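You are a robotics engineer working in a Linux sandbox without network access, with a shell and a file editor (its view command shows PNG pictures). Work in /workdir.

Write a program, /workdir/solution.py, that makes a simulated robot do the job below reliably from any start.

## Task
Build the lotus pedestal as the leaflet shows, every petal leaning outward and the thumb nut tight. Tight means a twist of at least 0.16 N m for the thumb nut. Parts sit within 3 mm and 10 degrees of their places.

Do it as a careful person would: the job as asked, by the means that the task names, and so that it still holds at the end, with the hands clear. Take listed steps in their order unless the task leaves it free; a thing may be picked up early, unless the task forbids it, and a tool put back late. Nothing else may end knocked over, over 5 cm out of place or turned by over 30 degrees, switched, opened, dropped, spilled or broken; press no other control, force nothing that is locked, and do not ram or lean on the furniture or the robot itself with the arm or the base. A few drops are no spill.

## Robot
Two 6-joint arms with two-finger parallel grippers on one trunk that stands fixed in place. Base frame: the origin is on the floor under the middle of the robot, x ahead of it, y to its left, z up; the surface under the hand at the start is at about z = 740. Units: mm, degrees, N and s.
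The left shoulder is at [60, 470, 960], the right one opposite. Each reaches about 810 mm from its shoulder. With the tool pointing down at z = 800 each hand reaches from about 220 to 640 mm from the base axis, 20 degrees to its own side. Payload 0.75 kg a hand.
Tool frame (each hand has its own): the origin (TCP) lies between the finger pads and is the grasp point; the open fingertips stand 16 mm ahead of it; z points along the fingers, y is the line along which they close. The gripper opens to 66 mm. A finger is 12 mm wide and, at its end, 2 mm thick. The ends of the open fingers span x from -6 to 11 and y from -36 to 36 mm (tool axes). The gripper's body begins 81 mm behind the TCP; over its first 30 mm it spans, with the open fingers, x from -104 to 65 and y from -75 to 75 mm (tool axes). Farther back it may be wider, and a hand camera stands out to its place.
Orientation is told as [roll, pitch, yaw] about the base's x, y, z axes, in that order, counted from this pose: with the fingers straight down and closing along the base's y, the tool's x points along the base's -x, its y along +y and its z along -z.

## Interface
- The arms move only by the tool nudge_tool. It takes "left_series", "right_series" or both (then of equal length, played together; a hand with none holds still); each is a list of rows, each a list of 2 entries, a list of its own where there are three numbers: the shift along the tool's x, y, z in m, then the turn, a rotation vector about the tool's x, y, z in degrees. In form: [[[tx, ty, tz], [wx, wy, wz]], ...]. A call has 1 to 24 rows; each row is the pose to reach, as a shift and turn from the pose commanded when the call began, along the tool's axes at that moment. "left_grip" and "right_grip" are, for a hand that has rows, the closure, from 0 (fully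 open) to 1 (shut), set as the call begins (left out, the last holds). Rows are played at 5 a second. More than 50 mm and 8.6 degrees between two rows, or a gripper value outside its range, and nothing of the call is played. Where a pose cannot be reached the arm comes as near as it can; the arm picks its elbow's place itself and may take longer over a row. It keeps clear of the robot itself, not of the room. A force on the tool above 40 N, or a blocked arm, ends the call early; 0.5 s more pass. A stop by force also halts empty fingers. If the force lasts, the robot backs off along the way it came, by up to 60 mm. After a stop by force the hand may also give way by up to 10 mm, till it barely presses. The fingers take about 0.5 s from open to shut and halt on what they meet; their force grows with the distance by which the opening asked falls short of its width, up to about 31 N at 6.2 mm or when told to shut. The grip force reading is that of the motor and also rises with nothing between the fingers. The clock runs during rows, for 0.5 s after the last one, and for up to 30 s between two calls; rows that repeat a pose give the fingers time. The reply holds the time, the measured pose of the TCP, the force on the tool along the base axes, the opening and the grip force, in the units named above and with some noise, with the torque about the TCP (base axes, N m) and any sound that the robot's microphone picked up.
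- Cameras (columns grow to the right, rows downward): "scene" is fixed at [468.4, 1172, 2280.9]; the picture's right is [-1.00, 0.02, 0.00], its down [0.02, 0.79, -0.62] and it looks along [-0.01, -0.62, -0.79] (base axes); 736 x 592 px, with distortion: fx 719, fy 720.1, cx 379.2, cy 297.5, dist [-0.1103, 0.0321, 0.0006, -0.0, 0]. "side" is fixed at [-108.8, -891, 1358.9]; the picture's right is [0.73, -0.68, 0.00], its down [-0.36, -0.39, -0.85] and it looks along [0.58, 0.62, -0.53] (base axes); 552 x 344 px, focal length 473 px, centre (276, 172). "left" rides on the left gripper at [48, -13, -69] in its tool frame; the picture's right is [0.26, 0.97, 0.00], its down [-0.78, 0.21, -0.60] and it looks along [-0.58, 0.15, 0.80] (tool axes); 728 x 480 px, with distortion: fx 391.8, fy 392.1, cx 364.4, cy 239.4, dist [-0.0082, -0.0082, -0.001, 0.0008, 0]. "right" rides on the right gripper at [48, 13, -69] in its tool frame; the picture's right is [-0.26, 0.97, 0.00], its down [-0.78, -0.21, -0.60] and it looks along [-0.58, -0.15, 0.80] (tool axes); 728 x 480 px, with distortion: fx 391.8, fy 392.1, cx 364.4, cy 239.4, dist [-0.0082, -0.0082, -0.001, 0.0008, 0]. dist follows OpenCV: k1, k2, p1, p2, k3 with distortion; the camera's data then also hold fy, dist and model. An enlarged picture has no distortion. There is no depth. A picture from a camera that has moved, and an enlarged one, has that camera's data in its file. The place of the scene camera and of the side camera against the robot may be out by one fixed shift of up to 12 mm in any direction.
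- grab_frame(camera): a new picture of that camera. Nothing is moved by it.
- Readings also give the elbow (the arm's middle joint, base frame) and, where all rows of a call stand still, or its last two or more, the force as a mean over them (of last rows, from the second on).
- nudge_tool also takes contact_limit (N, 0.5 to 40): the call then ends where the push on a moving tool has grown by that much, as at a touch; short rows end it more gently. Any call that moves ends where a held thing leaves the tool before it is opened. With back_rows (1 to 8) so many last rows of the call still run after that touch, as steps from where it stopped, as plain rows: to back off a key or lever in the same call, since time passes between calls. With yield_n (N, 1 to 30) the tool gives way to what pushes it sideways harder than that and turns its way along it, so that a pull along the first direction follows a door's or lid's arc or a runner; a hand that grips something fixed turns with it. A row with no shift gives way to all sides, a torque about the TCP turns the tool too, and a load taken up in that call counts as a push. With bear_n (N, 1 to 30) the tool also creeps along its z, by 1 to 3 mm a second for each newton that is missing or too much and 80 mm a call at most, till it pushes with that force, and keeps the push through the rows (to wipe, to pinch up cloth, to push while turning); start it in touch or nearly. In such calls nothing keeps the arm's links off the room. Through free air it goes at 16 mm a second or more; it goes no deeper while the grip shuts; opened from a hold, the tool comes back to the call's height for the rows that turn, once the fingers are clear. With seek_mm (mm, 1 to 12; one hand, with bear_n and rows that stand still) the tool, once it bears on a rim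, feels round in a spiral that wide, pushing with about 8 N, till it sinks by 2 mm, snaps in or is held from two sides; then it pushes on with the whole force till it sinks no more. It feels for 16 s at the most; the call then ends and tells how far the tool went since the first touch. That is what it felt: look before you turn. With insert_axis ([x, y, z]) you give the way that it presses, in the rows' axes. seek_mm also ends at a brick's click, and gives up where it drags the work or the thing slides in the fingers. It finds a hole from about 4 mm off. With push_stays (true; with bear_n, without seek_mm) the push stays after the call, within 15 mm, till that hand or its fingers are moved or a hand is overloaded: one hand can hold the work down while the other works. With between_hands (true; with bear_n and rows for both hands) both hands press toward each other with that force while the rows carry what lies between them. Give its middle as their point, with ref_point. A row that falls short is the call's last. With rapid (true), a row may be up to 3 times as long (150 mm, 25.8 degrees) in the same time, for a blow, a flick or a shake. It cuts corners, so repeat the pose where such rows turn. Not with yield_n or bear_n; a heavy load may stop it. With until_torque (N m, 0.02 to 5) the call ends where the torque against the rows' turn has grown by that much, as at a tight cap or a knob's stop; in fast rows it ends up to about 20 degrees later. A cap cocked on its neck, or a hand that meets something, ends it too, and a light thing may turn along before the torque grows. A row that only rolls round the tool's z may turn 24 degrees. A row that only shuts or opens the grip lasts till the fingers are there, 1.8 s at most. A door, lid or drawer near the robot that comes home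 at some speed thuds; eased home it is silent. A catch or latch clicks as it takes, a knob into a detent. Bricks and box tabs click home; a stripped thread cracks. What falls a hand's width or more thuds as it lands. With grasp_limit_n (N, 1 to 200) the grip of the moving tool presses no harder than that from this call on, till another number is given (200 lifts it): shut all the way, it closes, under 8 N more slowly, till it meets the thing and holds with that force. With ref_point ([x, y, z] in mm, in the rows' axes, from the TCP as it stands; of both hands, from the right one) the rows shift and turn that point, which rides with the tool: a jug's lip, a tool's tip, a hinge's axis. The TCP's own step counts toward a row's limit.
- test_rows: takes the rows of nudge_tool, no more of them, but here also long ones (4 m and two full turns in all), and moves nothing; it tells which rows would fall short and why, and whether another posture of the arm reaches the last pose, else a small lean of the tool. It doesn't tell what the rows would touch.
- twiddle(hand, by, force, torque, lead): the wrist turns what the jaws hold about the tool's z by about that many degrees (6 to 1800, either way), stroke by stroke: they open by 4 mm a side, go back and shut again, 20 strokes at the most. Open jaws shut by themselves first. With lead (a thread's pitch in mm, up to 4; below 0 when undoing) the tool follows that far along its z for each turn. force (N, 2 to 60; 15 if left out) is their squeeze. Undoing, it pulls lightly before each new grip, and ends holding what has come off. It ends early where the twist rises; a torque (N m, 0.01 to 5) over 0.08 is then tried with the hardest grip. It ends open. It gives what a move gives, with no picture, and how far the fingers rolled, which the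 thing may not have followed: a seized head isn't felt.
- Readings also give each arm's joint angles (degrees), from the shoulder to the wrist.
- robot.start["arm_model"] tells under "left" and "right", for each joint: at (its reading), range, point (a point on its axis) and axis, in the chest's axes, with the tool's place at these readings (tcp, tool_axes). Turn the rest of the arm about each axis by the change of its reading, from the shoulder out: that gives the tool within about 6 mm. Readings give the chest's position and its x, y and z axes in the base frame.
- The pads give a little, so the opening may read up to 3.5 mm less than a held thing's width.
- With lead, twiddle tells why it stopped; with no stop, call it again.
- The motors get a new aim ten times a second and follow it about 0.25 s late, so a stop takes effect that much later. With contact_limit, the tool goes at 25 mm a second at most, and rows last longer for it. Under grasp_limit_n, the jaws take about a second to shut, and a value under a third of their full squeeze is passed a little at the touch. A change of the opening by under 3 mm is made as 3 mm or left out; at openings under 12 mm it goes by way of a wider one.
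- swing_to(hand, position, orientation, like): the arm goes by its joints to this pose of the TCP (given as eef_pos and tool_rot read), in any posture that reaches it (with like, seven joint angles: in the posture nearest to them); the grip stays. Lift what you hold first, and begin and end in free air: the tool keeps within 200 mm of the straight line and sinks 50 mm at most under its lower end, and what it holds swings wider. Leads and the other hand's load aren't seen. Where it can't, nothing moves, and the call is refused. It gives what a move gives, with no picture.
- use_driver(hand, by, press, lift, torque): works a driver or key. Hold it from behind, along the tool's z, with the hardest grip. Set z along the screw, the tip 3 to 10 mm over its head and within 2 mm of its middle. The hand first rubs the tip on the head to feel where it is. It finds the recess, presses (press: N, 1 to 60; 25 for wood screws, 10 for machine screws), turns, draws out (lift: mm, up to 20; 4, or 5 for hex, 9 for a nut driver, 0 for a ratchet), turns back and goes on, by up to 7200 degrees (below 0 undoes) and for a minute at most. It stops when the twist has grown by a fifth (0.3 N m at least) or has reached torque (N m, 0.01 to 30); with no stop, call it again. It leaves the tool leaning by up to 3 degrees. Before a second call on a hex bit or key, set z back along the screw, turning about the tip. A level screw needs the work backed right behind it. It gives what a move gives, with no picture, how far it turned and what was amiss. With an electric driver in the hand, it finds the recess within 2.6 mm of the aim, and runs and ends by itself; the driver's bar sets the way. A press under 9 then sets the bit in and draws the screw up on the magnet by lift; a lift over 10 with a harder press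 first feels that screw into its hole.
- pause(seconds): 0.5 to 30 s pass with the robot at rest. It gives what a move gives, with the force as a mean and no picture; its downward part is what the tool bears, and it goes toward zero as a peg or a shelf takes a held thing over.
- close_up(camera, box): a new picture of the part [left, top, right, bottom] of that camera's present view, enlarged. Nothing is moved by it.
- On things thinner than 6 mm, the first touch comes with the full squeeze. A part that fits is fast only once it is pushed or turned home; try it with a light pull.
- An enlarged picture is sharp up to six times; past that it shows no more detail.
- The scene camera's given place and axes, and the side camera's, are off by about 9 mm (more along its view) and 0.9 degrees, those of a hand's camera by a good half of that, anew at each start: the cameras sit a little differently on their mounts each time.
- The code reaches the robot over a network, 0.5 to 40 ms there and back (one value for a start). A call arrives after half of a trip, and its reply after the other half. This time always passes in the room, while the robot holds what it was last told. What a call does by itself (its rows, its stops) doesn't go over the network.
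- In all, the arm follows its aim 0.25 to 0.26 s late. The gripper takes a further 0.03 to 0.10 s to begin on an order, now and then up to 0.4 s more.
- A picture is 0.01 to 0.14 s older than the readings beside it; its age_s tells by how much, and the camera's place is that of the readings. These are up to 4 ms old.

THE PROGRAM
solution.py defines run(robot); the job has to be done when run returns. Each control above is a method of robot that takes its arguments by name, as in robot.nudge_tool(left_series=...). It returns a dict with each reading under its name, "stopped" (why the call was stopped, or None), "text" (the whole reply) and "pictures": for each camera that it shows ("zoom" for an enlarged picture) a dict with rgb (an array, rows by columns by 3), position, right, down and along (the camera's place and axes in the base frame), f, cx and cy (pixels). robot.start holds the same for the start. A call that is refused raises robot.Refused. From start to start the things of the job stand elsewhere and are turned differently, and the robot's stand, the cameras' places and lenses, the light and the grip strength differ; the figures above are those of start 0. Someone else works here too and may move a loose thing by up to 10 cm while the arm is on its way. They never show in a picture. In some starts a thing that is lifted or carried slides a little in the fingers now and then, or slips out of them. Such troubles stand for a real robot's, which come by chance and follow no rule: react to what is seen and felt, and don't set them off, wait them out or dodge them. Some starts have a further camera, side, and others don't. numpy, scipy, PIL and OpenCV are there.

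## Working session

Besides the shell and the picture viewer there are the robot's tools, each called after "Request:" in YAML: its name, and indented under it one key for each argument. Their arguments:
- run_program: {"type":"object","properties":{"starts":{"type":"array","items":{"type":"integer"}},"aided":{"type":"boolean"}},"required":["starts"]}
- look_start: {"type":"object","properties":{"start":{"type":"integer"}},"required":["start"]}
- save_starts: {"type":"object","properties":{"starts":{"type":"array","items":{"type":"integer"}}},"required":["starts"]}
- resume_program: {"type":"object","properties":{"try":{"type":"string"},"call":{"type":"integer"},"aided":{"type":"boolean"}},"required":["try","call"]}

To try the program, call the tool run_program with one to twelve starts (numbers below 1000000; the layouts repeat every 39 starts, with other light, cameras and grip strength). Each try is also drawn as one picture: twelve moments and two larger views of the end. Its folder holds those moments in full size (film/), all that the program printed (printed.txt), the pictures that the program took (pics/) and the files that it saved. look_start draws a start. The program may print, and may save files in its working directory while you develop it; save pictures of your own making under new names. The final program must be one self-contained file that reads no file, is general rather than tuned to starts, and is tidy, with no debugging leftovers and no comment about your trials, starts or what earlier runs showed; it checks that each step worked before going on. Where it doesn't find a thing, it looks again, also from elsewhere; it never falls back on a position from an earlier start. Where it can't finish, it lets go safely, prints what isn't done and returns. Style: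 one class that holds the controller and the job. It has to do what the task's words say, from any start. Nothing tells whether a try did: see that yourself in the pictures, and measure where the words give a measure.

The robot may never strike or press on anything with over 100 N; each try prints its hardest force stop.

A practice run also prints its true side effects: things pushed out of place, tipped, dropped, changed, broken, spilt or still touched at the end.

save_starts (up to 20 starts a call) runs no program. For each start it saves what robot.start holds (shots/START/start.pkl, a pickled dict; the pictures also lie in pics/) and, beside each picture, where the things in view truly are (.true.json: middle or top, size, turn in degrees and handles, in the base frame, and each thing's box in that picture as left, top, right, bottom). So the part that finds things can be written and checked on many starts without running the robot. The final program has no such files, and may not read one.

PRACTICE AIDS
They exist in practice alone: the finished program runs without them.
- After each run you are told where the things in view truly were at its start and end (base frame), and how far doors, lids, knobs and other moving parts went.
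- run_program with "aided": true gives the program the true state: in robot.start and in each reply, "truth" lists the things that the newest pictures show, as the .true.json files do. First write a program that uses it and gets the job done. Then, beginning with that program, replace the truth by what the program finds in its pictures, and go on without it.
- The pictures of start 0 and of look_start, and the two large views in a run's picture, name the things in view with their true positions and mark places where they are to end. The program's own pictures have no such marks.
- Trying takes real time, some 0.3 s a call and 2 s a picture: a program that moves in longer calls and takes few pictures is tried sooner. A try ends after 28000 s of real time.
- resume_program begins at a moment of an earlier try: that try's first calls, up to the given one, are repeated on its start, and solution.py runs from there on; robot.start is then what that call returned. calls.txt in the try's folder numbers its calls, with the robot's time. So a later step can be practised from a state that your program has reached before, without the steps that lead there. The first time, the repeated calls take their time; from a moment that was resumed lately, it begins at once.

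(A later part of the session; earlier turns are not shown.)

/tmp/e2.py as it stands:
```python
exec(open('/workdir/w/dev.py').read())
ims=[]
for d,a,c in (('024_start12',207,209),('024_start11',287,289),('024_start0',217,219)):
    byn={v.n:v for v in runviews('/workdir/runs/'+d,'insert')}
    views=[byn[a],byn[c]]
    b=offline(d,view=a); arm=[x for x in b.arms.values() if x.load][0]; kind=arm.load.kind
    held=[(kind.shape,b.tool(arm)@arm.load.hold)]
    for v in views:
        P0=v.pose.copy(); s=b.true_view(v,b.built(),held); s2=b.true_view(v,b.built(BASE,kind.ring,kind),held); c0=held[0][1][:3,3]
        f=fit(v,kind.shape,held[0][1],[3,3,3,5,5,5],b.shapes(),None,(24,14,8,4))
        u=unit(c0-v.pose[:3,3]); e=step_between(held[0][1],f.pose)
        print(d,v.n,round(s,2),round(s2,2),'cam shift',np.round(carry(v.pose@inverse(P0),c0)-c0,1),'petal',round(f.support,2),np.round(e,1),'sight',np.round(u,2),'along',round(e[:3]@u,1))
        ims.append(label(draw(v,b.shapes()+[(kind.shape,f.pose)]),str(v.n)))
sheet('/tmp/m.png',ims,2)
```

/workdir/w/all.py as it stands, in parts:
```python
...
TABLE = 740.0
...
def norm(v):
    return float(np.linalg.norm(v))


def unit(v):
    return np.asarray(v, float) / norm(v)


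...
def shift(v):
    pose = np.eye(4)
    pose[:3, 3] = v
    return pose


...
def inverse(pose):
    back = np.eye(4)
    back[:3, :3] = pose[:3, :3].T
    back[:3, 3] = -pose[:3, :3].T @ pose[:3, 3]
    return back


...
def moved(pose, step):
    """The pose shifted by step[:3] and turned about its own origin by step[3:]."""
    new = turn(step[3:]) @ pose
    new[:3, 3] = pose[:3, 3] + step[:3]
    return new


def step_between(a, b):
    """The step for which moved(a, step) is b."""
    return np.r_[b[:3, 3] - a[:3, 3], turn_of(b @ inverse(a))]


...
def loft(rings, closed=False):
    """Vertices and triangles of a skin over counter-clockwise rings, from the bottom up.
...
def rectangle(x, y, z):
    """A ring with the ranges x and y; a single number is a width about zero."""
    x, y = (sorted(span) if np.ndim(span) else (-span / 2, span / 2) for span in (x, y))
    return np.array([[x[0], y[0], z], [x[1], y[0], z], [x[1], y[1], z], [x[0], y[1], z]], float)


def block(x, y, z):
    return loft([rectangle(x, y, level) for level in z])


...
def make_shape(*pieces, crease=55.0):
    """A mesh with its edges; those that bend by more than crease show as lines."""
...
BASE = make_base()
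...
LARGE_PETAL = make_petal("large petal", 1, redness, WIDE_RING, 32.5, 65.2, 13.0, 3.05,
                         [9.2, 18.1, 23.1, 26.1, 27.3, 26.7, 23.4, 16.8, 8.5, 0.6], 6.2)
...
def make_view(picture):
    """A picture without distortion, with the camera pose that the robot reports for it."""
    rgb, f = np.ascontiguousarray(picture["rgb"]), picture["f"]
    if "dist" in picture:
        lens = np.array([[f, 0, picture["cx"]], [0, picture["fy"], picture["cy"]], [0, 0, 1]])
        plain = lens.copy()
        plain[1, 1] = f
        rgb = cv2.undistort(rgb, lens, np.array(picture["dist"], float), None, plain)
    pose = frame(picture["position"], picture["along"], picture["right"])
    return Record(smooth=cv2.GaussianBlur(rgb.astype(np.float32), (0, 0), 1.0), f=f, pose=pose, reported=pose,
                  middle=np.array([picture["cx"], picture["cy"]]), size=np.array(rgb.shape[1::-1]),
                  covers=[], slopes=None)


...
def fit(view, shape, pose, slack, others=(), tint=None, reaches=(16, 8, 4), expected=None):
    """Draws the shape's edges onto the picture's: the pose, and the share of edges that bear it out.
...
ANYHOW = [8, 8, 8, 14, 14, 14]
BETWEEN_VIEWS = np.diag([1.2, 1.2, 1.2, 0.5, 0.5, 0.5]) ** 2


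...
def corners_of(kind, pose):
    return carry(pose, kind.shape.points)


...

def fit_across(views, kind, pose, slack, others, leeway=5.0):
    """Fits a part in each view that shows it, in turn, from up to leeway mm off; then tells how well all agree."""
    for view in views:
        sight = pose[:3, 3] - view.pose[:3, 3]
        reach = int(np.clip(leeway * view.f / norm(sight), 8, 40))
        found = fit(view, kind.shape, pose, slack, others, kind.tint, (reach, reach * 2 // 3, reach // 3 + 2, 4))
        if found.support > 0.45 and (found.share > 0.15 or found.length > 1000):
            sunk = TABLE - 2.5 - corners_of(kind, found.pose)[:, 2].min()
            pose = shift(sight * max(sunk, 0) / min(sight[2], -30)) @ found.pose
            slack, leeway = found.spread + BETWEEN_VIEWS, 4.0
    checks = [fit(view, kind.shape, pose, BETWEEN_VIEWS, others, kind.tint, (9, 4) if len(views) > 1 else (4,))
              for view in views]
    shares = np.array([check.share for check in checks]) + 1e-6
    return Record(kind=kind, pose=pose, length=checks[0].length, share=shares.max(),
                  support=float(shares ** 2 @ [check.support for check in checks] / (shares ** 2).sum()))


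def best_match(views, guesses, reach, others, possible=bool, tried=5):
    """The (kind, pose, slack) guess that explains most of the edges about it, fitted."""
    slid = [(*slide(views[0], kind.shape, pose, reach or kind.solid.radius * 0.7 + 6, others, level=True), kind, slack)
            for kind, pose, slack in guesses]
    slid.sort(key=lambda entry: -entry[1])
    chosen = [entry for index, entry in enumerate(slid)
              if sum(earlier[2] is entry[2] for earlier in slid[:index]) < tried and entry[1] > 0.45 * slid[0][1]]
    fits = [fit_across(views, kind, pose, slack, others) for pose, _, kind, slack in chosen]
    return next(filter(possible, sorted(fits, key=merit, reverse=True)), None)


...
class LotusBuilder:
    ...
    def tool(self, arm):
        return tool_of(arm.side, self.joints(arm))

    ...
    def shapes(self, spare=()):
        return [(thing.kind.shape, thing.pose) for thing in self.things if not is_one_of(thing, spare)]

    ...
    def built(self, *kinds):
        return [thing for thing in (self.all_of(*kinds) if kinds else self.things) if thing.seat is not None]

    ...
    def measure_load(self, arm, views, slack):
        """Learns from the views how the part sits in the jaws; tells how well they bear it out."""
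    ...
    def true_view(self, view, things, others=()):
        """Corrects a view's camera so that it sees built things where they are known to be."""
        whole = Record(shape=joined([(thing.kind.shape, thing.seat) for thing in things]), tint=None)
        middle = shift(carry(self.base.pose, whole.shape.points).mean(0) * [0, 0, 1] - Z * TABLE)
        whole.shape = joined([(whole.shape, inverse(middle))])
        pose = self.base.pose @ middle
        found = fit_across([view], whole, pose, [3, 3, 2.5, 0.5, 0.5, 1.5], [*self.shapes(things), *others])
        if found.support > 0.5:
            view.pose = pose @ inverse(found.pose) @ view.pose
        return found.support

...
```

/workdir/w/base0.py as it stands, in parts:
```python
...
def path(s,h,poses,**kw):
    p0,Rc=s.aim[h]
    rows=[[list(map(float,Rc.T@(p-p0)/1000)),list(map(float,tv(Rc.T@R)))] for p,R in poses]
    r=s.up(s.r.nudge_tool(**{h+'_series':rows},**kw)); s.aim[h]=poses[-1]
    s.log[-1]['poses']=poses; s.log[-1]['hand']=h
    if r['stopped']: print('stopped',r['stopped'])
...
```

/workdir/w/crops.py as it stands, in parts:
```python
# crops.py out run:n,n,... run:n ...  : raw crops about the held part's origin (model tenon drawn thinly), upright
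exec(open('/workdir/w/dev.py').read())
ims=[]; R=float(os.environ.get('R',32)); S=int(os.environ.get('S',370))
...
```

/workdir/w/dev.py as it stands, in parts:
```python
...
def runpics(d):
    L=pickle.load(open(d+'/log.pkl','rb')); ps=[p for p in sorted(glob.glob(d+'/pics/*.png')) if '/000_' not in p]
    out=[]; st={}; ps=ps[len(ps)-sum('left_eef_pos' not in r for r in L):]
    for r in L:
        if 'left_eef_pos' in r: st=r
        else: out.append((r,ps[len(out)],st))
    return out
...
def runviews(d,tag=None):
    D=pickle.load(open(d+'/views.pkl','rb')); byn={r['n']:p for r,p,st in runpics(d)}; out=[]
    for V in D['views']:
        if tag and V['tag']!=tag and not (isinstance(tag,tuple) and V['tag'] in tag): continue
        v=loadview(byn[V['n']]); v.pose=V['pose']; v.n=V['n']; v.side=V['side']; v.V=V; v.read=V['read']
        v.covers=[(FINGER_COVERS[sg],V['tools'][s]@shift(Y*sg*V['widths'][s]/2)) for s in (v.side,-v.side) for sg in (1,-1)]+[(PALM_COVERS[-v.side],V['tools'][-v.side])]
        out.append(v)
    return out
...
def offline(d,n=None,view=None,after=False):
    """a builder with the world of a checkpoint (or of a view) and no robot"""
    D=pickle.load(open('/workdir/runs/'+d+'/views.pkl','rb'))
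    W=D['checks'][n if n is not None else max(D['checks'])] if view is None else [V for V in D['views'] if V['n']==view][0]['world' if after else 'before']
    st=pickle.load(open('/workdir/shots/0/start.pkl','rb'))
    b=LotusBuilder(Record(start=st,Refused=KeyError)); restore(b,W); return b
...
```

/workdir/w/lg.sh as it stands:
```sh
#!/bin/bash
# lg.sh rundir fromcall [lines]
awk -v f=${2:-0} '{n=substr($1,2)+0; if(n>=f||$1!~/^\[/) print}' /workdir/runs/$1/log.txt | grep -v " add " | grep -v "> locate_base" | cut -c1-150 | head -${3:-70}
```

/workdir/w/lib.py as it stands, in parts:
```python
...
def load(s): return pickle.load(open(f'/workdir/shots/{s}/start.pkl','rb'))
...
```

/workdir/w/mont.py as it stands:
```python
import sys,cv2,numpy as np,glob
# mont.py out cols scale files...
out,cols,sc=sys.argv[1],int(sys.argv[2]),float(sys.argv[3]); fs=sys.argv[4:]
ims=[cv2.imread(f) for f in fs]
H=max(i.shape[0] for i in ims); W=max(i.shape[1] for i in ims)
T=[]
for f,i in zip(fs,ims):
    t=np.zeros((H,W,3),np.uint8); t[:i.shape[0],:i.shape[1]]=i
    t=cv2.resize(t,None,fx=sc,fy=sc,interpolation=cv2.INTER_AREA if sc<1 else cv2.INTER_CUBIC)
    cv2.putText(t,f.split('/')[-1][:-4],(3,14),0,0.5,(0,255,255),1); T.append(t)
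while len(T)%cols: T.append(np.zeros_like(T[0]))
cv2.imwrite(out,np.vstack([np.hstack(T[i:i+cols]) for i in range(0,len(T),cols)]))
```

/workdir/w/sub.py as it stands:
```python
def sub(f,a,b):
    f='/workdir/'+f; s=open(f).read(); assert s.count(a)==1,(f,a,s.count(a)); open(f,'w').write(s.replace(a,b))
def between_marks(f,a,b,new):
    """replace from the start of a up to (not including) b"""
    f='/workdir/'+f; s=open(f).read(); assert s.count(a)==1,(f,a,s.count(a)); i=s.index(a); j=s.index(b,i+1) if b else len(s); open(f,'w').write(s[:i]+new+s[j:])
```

View /tmp/m.png

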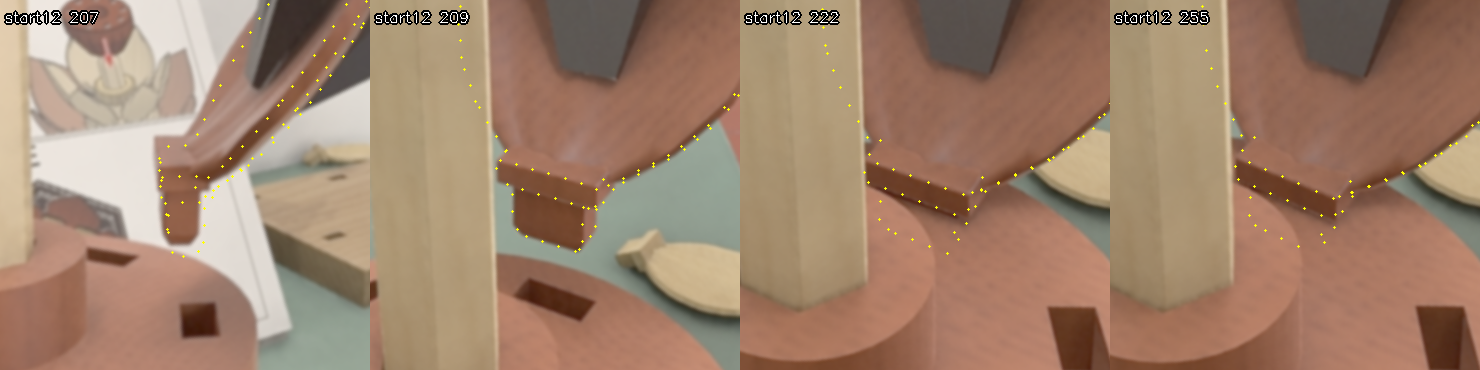

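```bash
cd /workdir; sed -i 's/    views=\[byn\[a\],byn\[c\]\]/    c=min(k for k in byn if k>a); views=[byn[a],byn[c]]/' /tmp/e2.py; python3 /tmp/e2.py
```

```text
024_start12 207 0.85 0.89 cam shift [ 0.8  0.1 -0.7] petal 0.75 [-0.   1.6  1.7  1.  -1.7  1. ] sight [ 0.81 -0.5  -0.3 ] along -1.3
024_start12 209 0.78 0.82 cam shift [ 0.2 -0.5 -0.9] petal 0.82 [ 0.1 -2.2 -1.7  0.1 -2.4  3.1] sight [-0.05 -0.86 -0.52] along 2.7
024_start11 287 0.82 0.88 cam shift [ 1.1 -0.2  0.9] petal 0.76 [ 0.5  2.8  2.1  2.2  0.7 -0.8] sight [ 0.39 -0.76 -0.53] along -3.0
024_start11 290 0.8 0.83 cam shift [1.2 0.3 0.4] petal 0.67 [-1.   2.5  0.7  3.1  2.   1. ] sight [ 0.84 -0.04 -0.55] along -1.3
024_start0 217 0.21 0.22 cam shift [0. 0. 0.] petal 0.28 [ 2.1  2.1 -2.  -1.2 -8.9 10.1] sight [-0.03 -0.85 -0.53] along -0.7
024_start0 219 0.08 0.08 cam shift [-0.  0.  0.] petal 0.13 [ -2.7   2.4  -7.5   5.   -4.4 -12.4] sight [ 0.81 -0.48 -0.34] along -0.8
```

View /tmp/m.png

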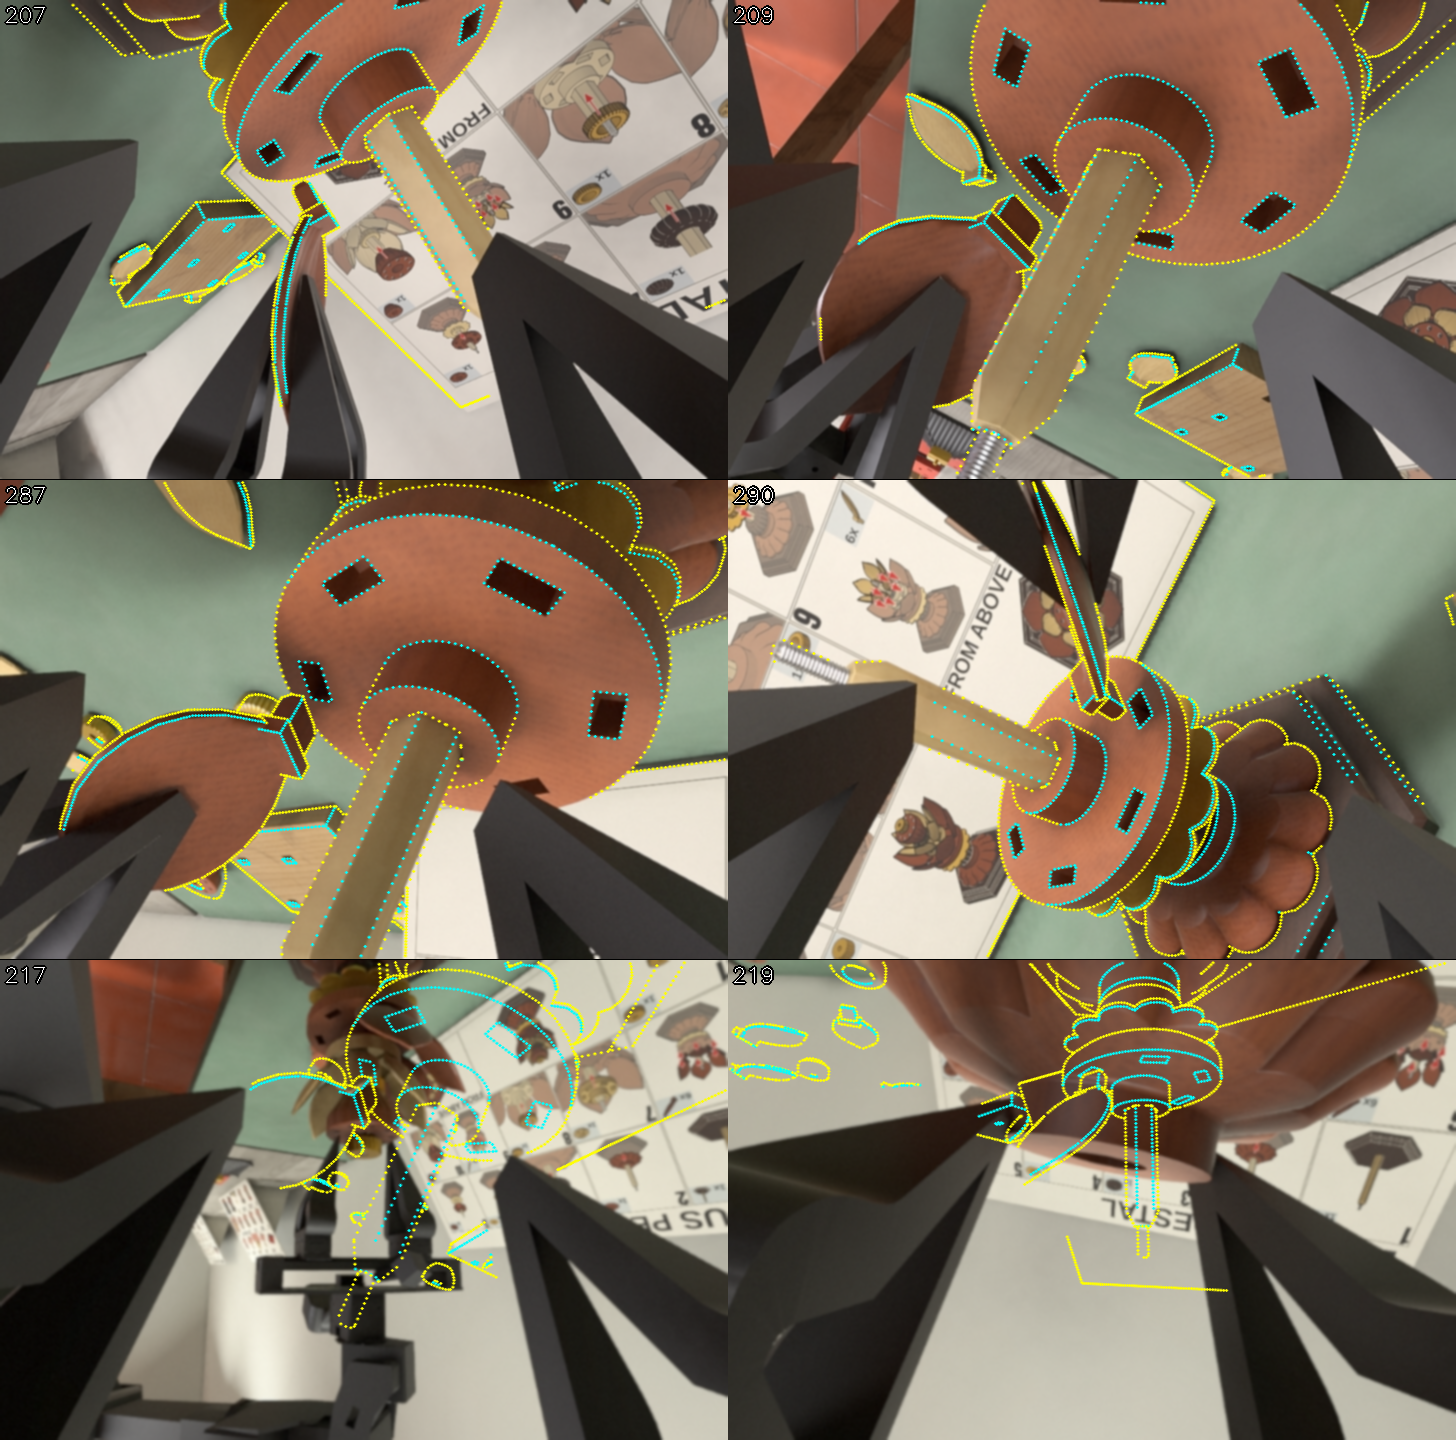

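```bash
cd /workdir; mkdir -p old/c6; cp src/*.py old/c6/; ls runs/024_start0/pics | tail -3; cat > /tmp/p.py <<'E'
exec(open('/workdir/w/sub.py').read())
sub('w/dev.py',"ps=[p for p in sorted(glob.glob(d+'/pics/*.png')) if '/000_' not in p]","ps=[p for p in sorted(glob.glob(d+'/pics/*.png'),key=lambda p:int(os.path.basename(p).split('_')[0])) if '/000_' not in p]")
sub('src/d_vision.py',"covers=[], slopes=None)","covers=[], slopes=None, error=1.2)")
sub('src/d_vision.py',"BETWEEN_VIEWS = np.diag([1.2, 1.2, 1.2, 0.5, 0.5, 0.5]) ** 2\n","")
between_marks('src/d_vision.py',"def fit_across(","def best_match(",'''def doubt_of(view, shape, pose, share=1.0):
    """How far a view may misplace a shape: by a share of its camera's error, and more along the line of sight."""
    sight = np.r_[pose[:3, 3] - view.pose[:3, 3], 0, 0, 0] / max(np.ptp(shape.points, axis=0).max() / 1.3, 50)
    return np.diag(np.repeat([view.error, 1.0], 3) * share) ** 2 + np.outer(sight, sight)


def fit_across(views, kind, pose, slack, others, leeway=5.0):
    """Fits a part in each view in turn, from up to leeway mm off, and then in all of them together."""
    def counts(found):
        return found.support > 0.45 and (found.share > 0.15 or found.length > 1000)

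    expected, prior, single = pose, np.diag(np.power(slack, -2.0)), len(views) == 1
    for view in views:
        reach = int(np.clip(leeway * view.f / norm(pose[:3, 3] - view.pose[:3, 3]), 8, 40))
        found = fit(view, kind.shape, pose, slack, others, kind.tint, (reach, reach * 2 // 3, reach // 3 + 2, 4))
        if counts(found):
            pose, slack = found.pose, found.spread + doubt_of(view, kind.shape, pose)
    doubts = [doubt_of(view, kind.shape, pose, 0.15 if single else 1.0) for view in views]
    checks = [fit(view, kind.shape, pose, doubt, others, kind.tint, (4,) if single else (9, 4))
              for view, doubt in zip(views, doubts)]
    stiffness, pull = prior, prior @ step_between(pose, expected)
    for check, weight in zip(checks, np.linalg.inv(doubts)):
        if counts(check):
            stiffness = stiffness + weight - weight @ check.spread @ weight
            pull = pull + weight @ step_between(pose, check.pose)
    pose = moved(pose, np.linalg.solve(stiffness, pull))
    sight, sunk = pose[:3, 3] - views[0].pose[:3, 3], TABLE - 2.5 - corners_of(kind, pose)[:, 2].min()
    shares = np.array([check.share for check in checks]) + 1e-6
    return Record(kind=kind, pose=shift(sight * max(sunk, 0) / min(sight[2], -30)) @ pose, length=checks[0].length,
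                  share=shares.max(), support=float(shares ** 2 @ [check.support for check in checks] / (shares ** 2).sum()))


''')
sub('src/j_stack.py',"""            view.pose = pose @ inverse(found.pose) @ view.pose
""","""            view.pose, view.error = pose @ inverse(found.pose) @ view.pose, 0.35
""")
E
python3 /tmp/p.py; grep -n BETWEEN_VIEWS src/*.py w/*.py | grep -v all.py
cat > /tmp/e1.py <<'E'
exec(open('/workdir/w/dev.py').read())
import re
res={}
for d in sys.argv[1:]:
    vs=[v for v in runviews('/workdir/runs/'+d,'insert') if v.V['world']['loads']]
    log=open('/workdir/runs/'+d+'/log.txt').read()
    prs=re.findall(r'true_view view(\d+) [^\n]*\n[^\n]*true_view view(\d+) [^\n]*\n[^\n]*true_view view\1 ',log)
    byn={v.n:v for v in vs}
    for a,c in prs[::int(os.environ.get('S',1))][:int(os.environ.get('N',7))]:
        if int(a) not in byn or int(c) not in byn: continue
        views=[byn[int(a)],byn[int(c)]]; line=f'{d[-7:]} {a}'
        b=offline(d,view=int(a)); arm=[x for x in b.arms.values() if x.load][0]; kind=arm.load.kind
        held=[(kind.shape,b.tool(arm)@arm.load.hold)]
        for v in views: b.true_view(v,b.built(),held)
        for v in views: b.true_view(v,b.built(BASE,kind.ring,kind),held)
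        s=b.measure_load(arm,views,[3,3,3,5,5,5]); P=b.tool(arm)@arm.load.hold
        w=13.0 if kind is LARGE_PETAL else 10.9
        foot=make_shape(block(8.2,w+5,(0,4.3)),loft([rectangle(3.4,w-2.4,-10.5),rectangle(5.8,w,-8.1),rectangle(5.8,w,0)]))
        rs=[]
        for v in views:
            f=fit(v,foot,P,[2,2,2,.1,.1,.1],b.shapes(),None,(24,14,8,4)); e=(f.pose-P)[:3,3]; u=unit(P[:3,3]-v.pose[:3,3]); e=e-u*(e@u); rs.append(norm(e))
        line+=f' | s {s:.2f} res {rs[0]:.1f} {rs[1]:.1f} d {np.round(step_between(held[0][1],P),1)}'
        res.setdefault((kind.name),[]).append(rs)
        if max(rs)>0.8 or s<0.65: print(line,kind.name[0])
for k,v in res.items(): print(k,len(v),np.round(np.mean(v,0),2),np.round(np.percentile(v,90,axis=0),2))
E
time N=12 S=2 python3 /tmp/e1.py 024_start12 024_start11 024_start0 024_start3 024_start7
```

```text
997_right.png
999_zoom.json
999_zoom.png
start12 561 | s 0.76 res 1.9 0.2 d [ 0.1  1.7 -0.2  3.4 -0.   3.2] s
start11 310 | s 0.73 res 0.9 0.8 d [-17.6   5.5   4.9   5.4   6.7   7.2] l
start11 335 | s 0.20 res 2.9 5.8 d [0. 0. 0. 0. 0. 0.] l
start11 353 | s 0.26 res 3.6 5.4 d [0. 0. 0. 0. 0. 0.] l
start11 512 | s 0.85 res 0.8 0.8 d [-0.7  2.2 -1.8  1.  -1.4 -0.8] s
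start11 714 | s 0.26 res 1.9 2.2 d [0. 0. 0. 0. 0. 0.] s
start11 732 | s 0.24 res 1.6 3.4 d [0. 0. 0. 0. 0. 0.] s
_start0 217 | s 0.64 res 0.5 0.6 d [-4.1  1.4  0.5  0.4  0.2 -0.5] l
_start0 453 | s 0.77 res 0.1 2.4 d [ 0.3  1.   1.4 -0.4  4.  -2. ] l
_start0 586 | s 0.77 res 0.9 5.2 d [ 0.8 -2.8  1.7 -3.8 -0.5 -0.5] s
_start7 451 | s 0.74 res 0.3 6.4 d [-2.2  4.4 -2.7 -4.7  7.5 10.3] s
large petal 17 [0.72 1.13] [1.72 3.63]
small petal 15 [0.74 1.47] [1.77 4.46]
real	0m18.376s
user	0m23.282s
sys	0m0.608s
```

```bash
cd /workdir; bash w/lg.sh 024_start11 240 60 | grep -v true_view | cut -c1-110; bash w/lg.sh 024_start11 670 30 | grep -v true_view | cut -c1-110; cd runs/024_start11; python3 ../../w/mont.py /tmp/m.png 3 0.66 d0310.jpg d0335.jpg d0337.jpg d0714.jpg d0716.jpg d0732.jpg
```

```text
[240 377s]  grip left -> 64.60
[241 377s]  measure_load right -> 0.83 [1.0 -1.1 0.6 -0.9 -0.1 -1.0]
[241 377s] > insert right
[250 402s]  measure_load right -> 0.50 [0.3 4.6 -0.1 0.7 0.4 0.3]
[252 405s]  settle right -> 0.84
[256 409s]  settle right -> 0.95
[260 413s]  settle right -> 0.76
[263 416s]  settle right -> 0.31
[266 419s]  settle right -> 0.83
[270 423s]  settle right -> 0.74
[274 427s]  settle right -> 0.46
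[278 431s]  settle right -> 0.14
[279 433s]  peck right -> None
[280 433s]  measure_load right -> 0.76 [-1.1 0.5 0.0 -1.8 0.7 -0.1]
[281 434s]  !! insert RuntimeError('the large petal missed its slot')
[281 434s] > insert right
[290 448s]  measure_load right -> 0.72 [0.1 -4.0 1.0 1.3 -1.0 0.1]
[292 451s]  settle right -> 0.25
[296 454s]  settle right -> 1.74
[300 458s]  settle right -> 1.10
[301 460s]  peck right -> [-0.6 -1.2 0.0]
[302 461s]  lower right -> -0.05
[303 461s]  measure_load right -> 0.67 [19.4 2.5 1.0 -1.8 10.7 1.4]
[304 463s]  !! insert RuntimeError('the large petal missed its slot')
[304 463s] > insert right
[313 482s]  measure_load right -> 0.73 [-18.8 -2.4 -1.7 1.9 -10.6 -1.3]
[316 488s]  settle right -> 1.72
[317 489s]  peck right -> [0.0 0.0 0.0]
[318 490s]  lower right -> -0.62
[319 490s]  measure_load right -> 0.64 [12.9 -3.8 17.1 3.5 3.6 -4.9]
[320 492s]  !! insert RuntimeError('the large petal missed its slot')
[320 492s] > insert right
[329 510s]  measure_load right -> 0.17 [0.0 0.0 0.0 0.0 0.0 0.0]
[329 510s]  !! insert RuntimeError("the large petal isn't seen in the jaws")
[329 510s] > insert right
[338 530s]  measure_load right -> 0.18 [0.0 0.0 0.0 0.0 0.0 0.0]
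[338 530s]  !! insert RuntimeError("the large petal isn't seen in the jaws")
[671 1013s]   settle right -> 1.27
[672 1014s]   grip right -> 33.80
[674 1016s]   measure_load right -> 0.60 [-2.3 -0.6 3.5 6.2 -3.0 0.8]
[674 1016s] > hand_over right
[674 1016s]  meeting right -> None
[674 1016s]  > lay_down right
[677 1020s]   grip right -> 49.90
[678 1022s] > fetch small petal
[678 1022s]  > inspect right small petal@[417.9 -175.0 747.7]
[680 1023s]  plan_petal_grasp right -> {width=35.72 style=(0,0,180) cost=0.40 opening=47.72 room=10.00}
[680 1023s]  > take right small petal@[415.9 -172.9 749.0] {width=35.72 style=(0,0,180) cost=0.40 opening=47.7
[683 1026s]   settle right -> 0.62
[684 1027s]   settle right -> 0.90
[685 1028s]   grip right -> 33.80
[687 1030s]   measure_load right -> 0.67 [1.1 0.5 -0.4 -0.0 -5.5 0.1]
[687 1030s] > hand_over right
[687 1030s]  meeting right -> ([346.6 -171.4 988.5 -46.9 -122.5 -22.2],{width=5.13 style=(0,180) cost=0.38})
[690 1037s]  measure_load right -> 0.62 [-1.9 -0.9 4.9 3.5 2.9 0.8]
[694 1041s]  settle left -> 1.83
[695 1042s]  grip left -> 6.00
[696 1043s]  grip right -> 45.60
[698 1046s]  grip right -> 65.80
[699 1046s]  measure_load left -> 0.66 [2.0 0.7 -1.5 -8.9 0.8 2.5]
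[699 1046s] > insert left
[708 1067s]  measure_load left -> 0.29 [0.0 0.0 0.0 0.0 0.0 0.0]
[708 1067s]  !! insert RuntimeError("the small petal isn't seen in the jaws")[ WARN:0@0.014] global loadsave.cpp:275 findDecoder imread_('d0337.jpg'): can't open/read file: check file path/integrity
[ WARN:0@0.015] global loadsave.cpp:275 findDecoder imread_('d0716.jpg'): can't open/read file: check file path/integrity
Traceback (most recent call last):
  File "/workdir/runs/024_start11/../../w/mont.py", line 5, in <module>
    H=max(i.shape[0] for i in ims); W=max(i.shape[1] for i in ims)
  File "/workdir/runs/024_start11/../../w/mont.py", line 5, in <genexpr>
    H=max(i.shape[0] for i in ims); W=max(i.shape[1] for i in ims)
          ^^^^^^^
AttributeError: 'NoneType' object has no attribute 'shape'
```

View /tmp/m.png

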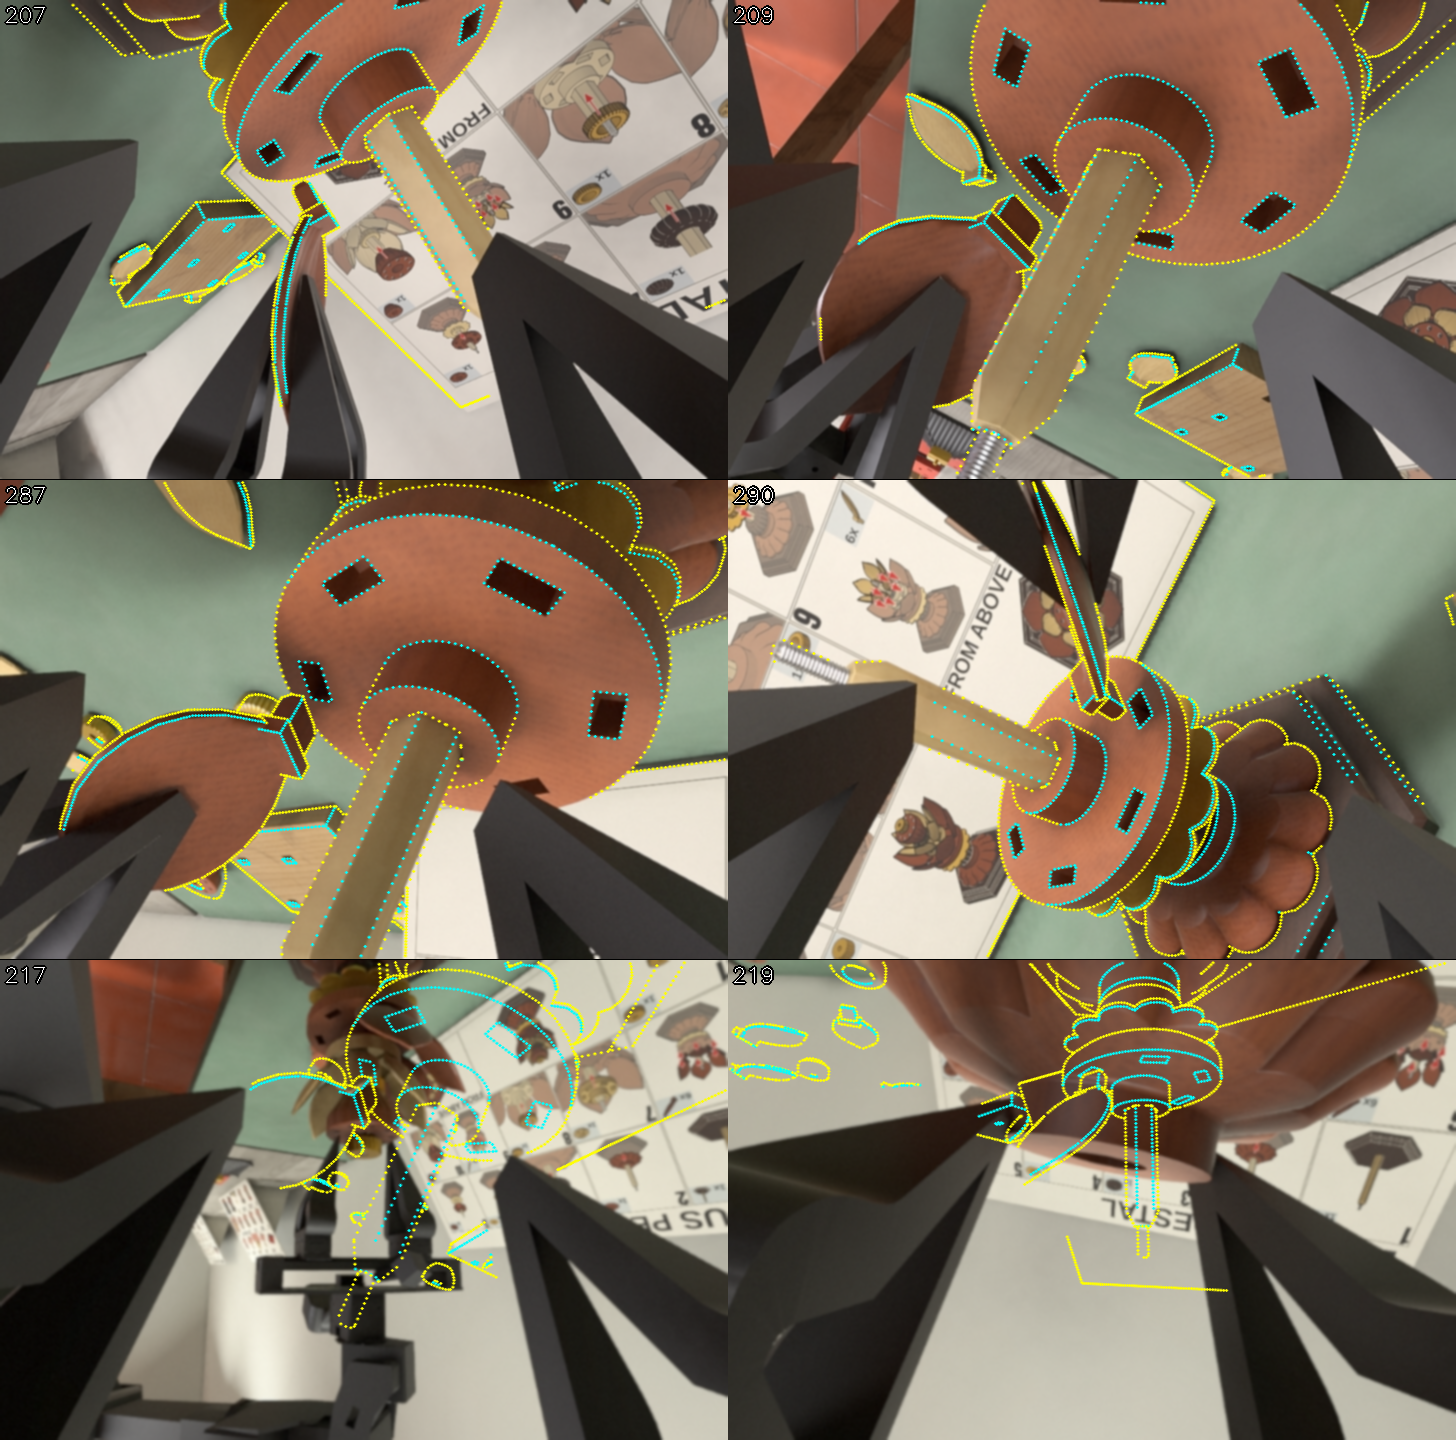

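```bash
cd /workdir; cat > w/ms.sh <<'E'
#!/bin/bash
# ms.sh cols scale run:from-to ... : montage of the overlays in those call ranges -> /tmp/m.png
c=$1; s=$2; shift 2; rm -f /tmp/m.png; fs=()
for a in "$@"; do d=${a%%:*}; IFS=, read -ra rs <<< "${a#*:}"; for r in "${rs[@]}"; do for n in $(seq ${r%-*} ${r#*-}); do f=$(printf /workdir/runs/$d/d%04d.jpg $n); [ -f $f ] && fs+=($f); done; done; done
python3 /workdir/w/mont.py /tmp/m.png $c $s "${fs[@]}"; echo ${#fs[@]} pictures
E
bash w/ms.sh 3 0.62 024_start11:687-708
```

```text
6 pictures
```

View /tmp/m.png

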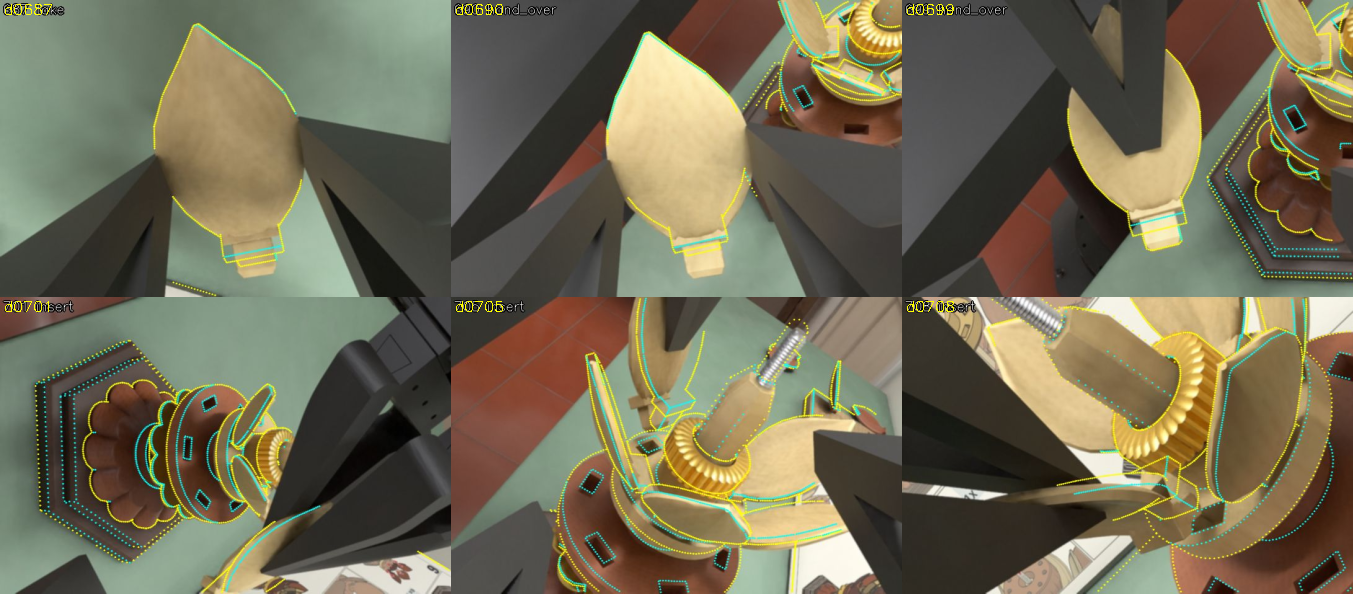

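```bash
cd /workdir; for s in 2 3 6 7 9 11; do grep -h -B3 "\(collar\|nut\) isn't seen" runs/024_start$s/log.txt | grep -v "^--" | sed -E 's/ [0-9]+s\]//; s/true_view //; s/measure_load/ml/; s/\[0.0.*//; s/!!.*the (stamen|thumb) //; s/isn.*/\n/' | tr -d '\n' | cut -c1-420; echo " <- $s"; done
```

```text
[509  view508 -> 0.71[509  view509 -> 0.64[509  ml right -> 0.38 [509  collar [515  view514 -> 0.68[515  view515 -> 0.68[515  ml right -> 0.37 [515  collar [521  view520 -> 0.68[521  view521 -> 0.65[521  ml right -> 0.40 [521  collar [527  view526 -> 0.68[527  view527 -> 0.65[527  ml right -> 0.38 [527  collar 
 <- 2
[621  view620 -> 0.65[621  view621 -> 0.67[621  ml right -> 0.32 [621  collar [757  view756 -> 0.59[757  view757 -> 0.57[757  ml right -> 0.35 [757  nut [763  view762 -> 0.60[763  view763 -> 0.63[763  ml right -> 0.36 [763  nut [769  view768 -> 0.61[769  view769 -> 0.60[769  ml right -> 0.35 [769  nut 
 <- 3
[341  view340 -> 0.70[341  view341 -> 0.77[341  ml right -> 0.41 [341  collar [675  view674 -> 0.67[675  view675 -> 0.53[675  ml right -> 0.36 [675  nut 
 <- 6
[786  view785 -> 0.58[786  view786 -> 0.52[786  ml right -> 0.49 [786  nut 
 <- 7
[579  view578 -> 0.64[579  view579 -> 0.66[579  ml right -> 0.31 [579  collar [585  view584 -> 0.64[585  view585 -> 0.61[585  ml right -> 0.36 [585  collar [591  view590 -> 0.60[591  view591 -> 0.64[591  ml right -> 0.31 [591  collar [597  view596 -> 0.62[597  view597 -> 0.65[597  ml right -> 0.34 [597  collar [603  view602 -> 0.61[603  view603 -> 0.62[603  ml right -> 0.29 [603  collar [609  view608 -> 0.60[609  vie
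 <- 9
[409  view408 -> 0.79[409  view409 -> 0.74[409  ml right -> 0.27 [409  collar [415  view414 -> 0.78[415  view415 -> 0.75[415  ml right -> 0.27 [415  collar [421  view420 -> 0.80[421  view421 -> 0.73[421  ml right -> 0.29 [421  collar [427  view426 -> 0.81[427  view427 -> 0.74[427  ml right -> 0.26 [427  collar [433  view432 -> 0.81[433  view433 -> 0.75[433  ml right -> 0.29 [433  collar 
 <- 11
```

```bash
cd /workdir; rm -f /tmp/m.png; R=28 S=340 C=4 python3 w/crops.py /tmp/m.png 024_start2:508,509 024_start9:578,579 024_start11:408,409 024_start3:756,757 024_start6:674,675 024_start7:785,786
```

```text
(no output)
```

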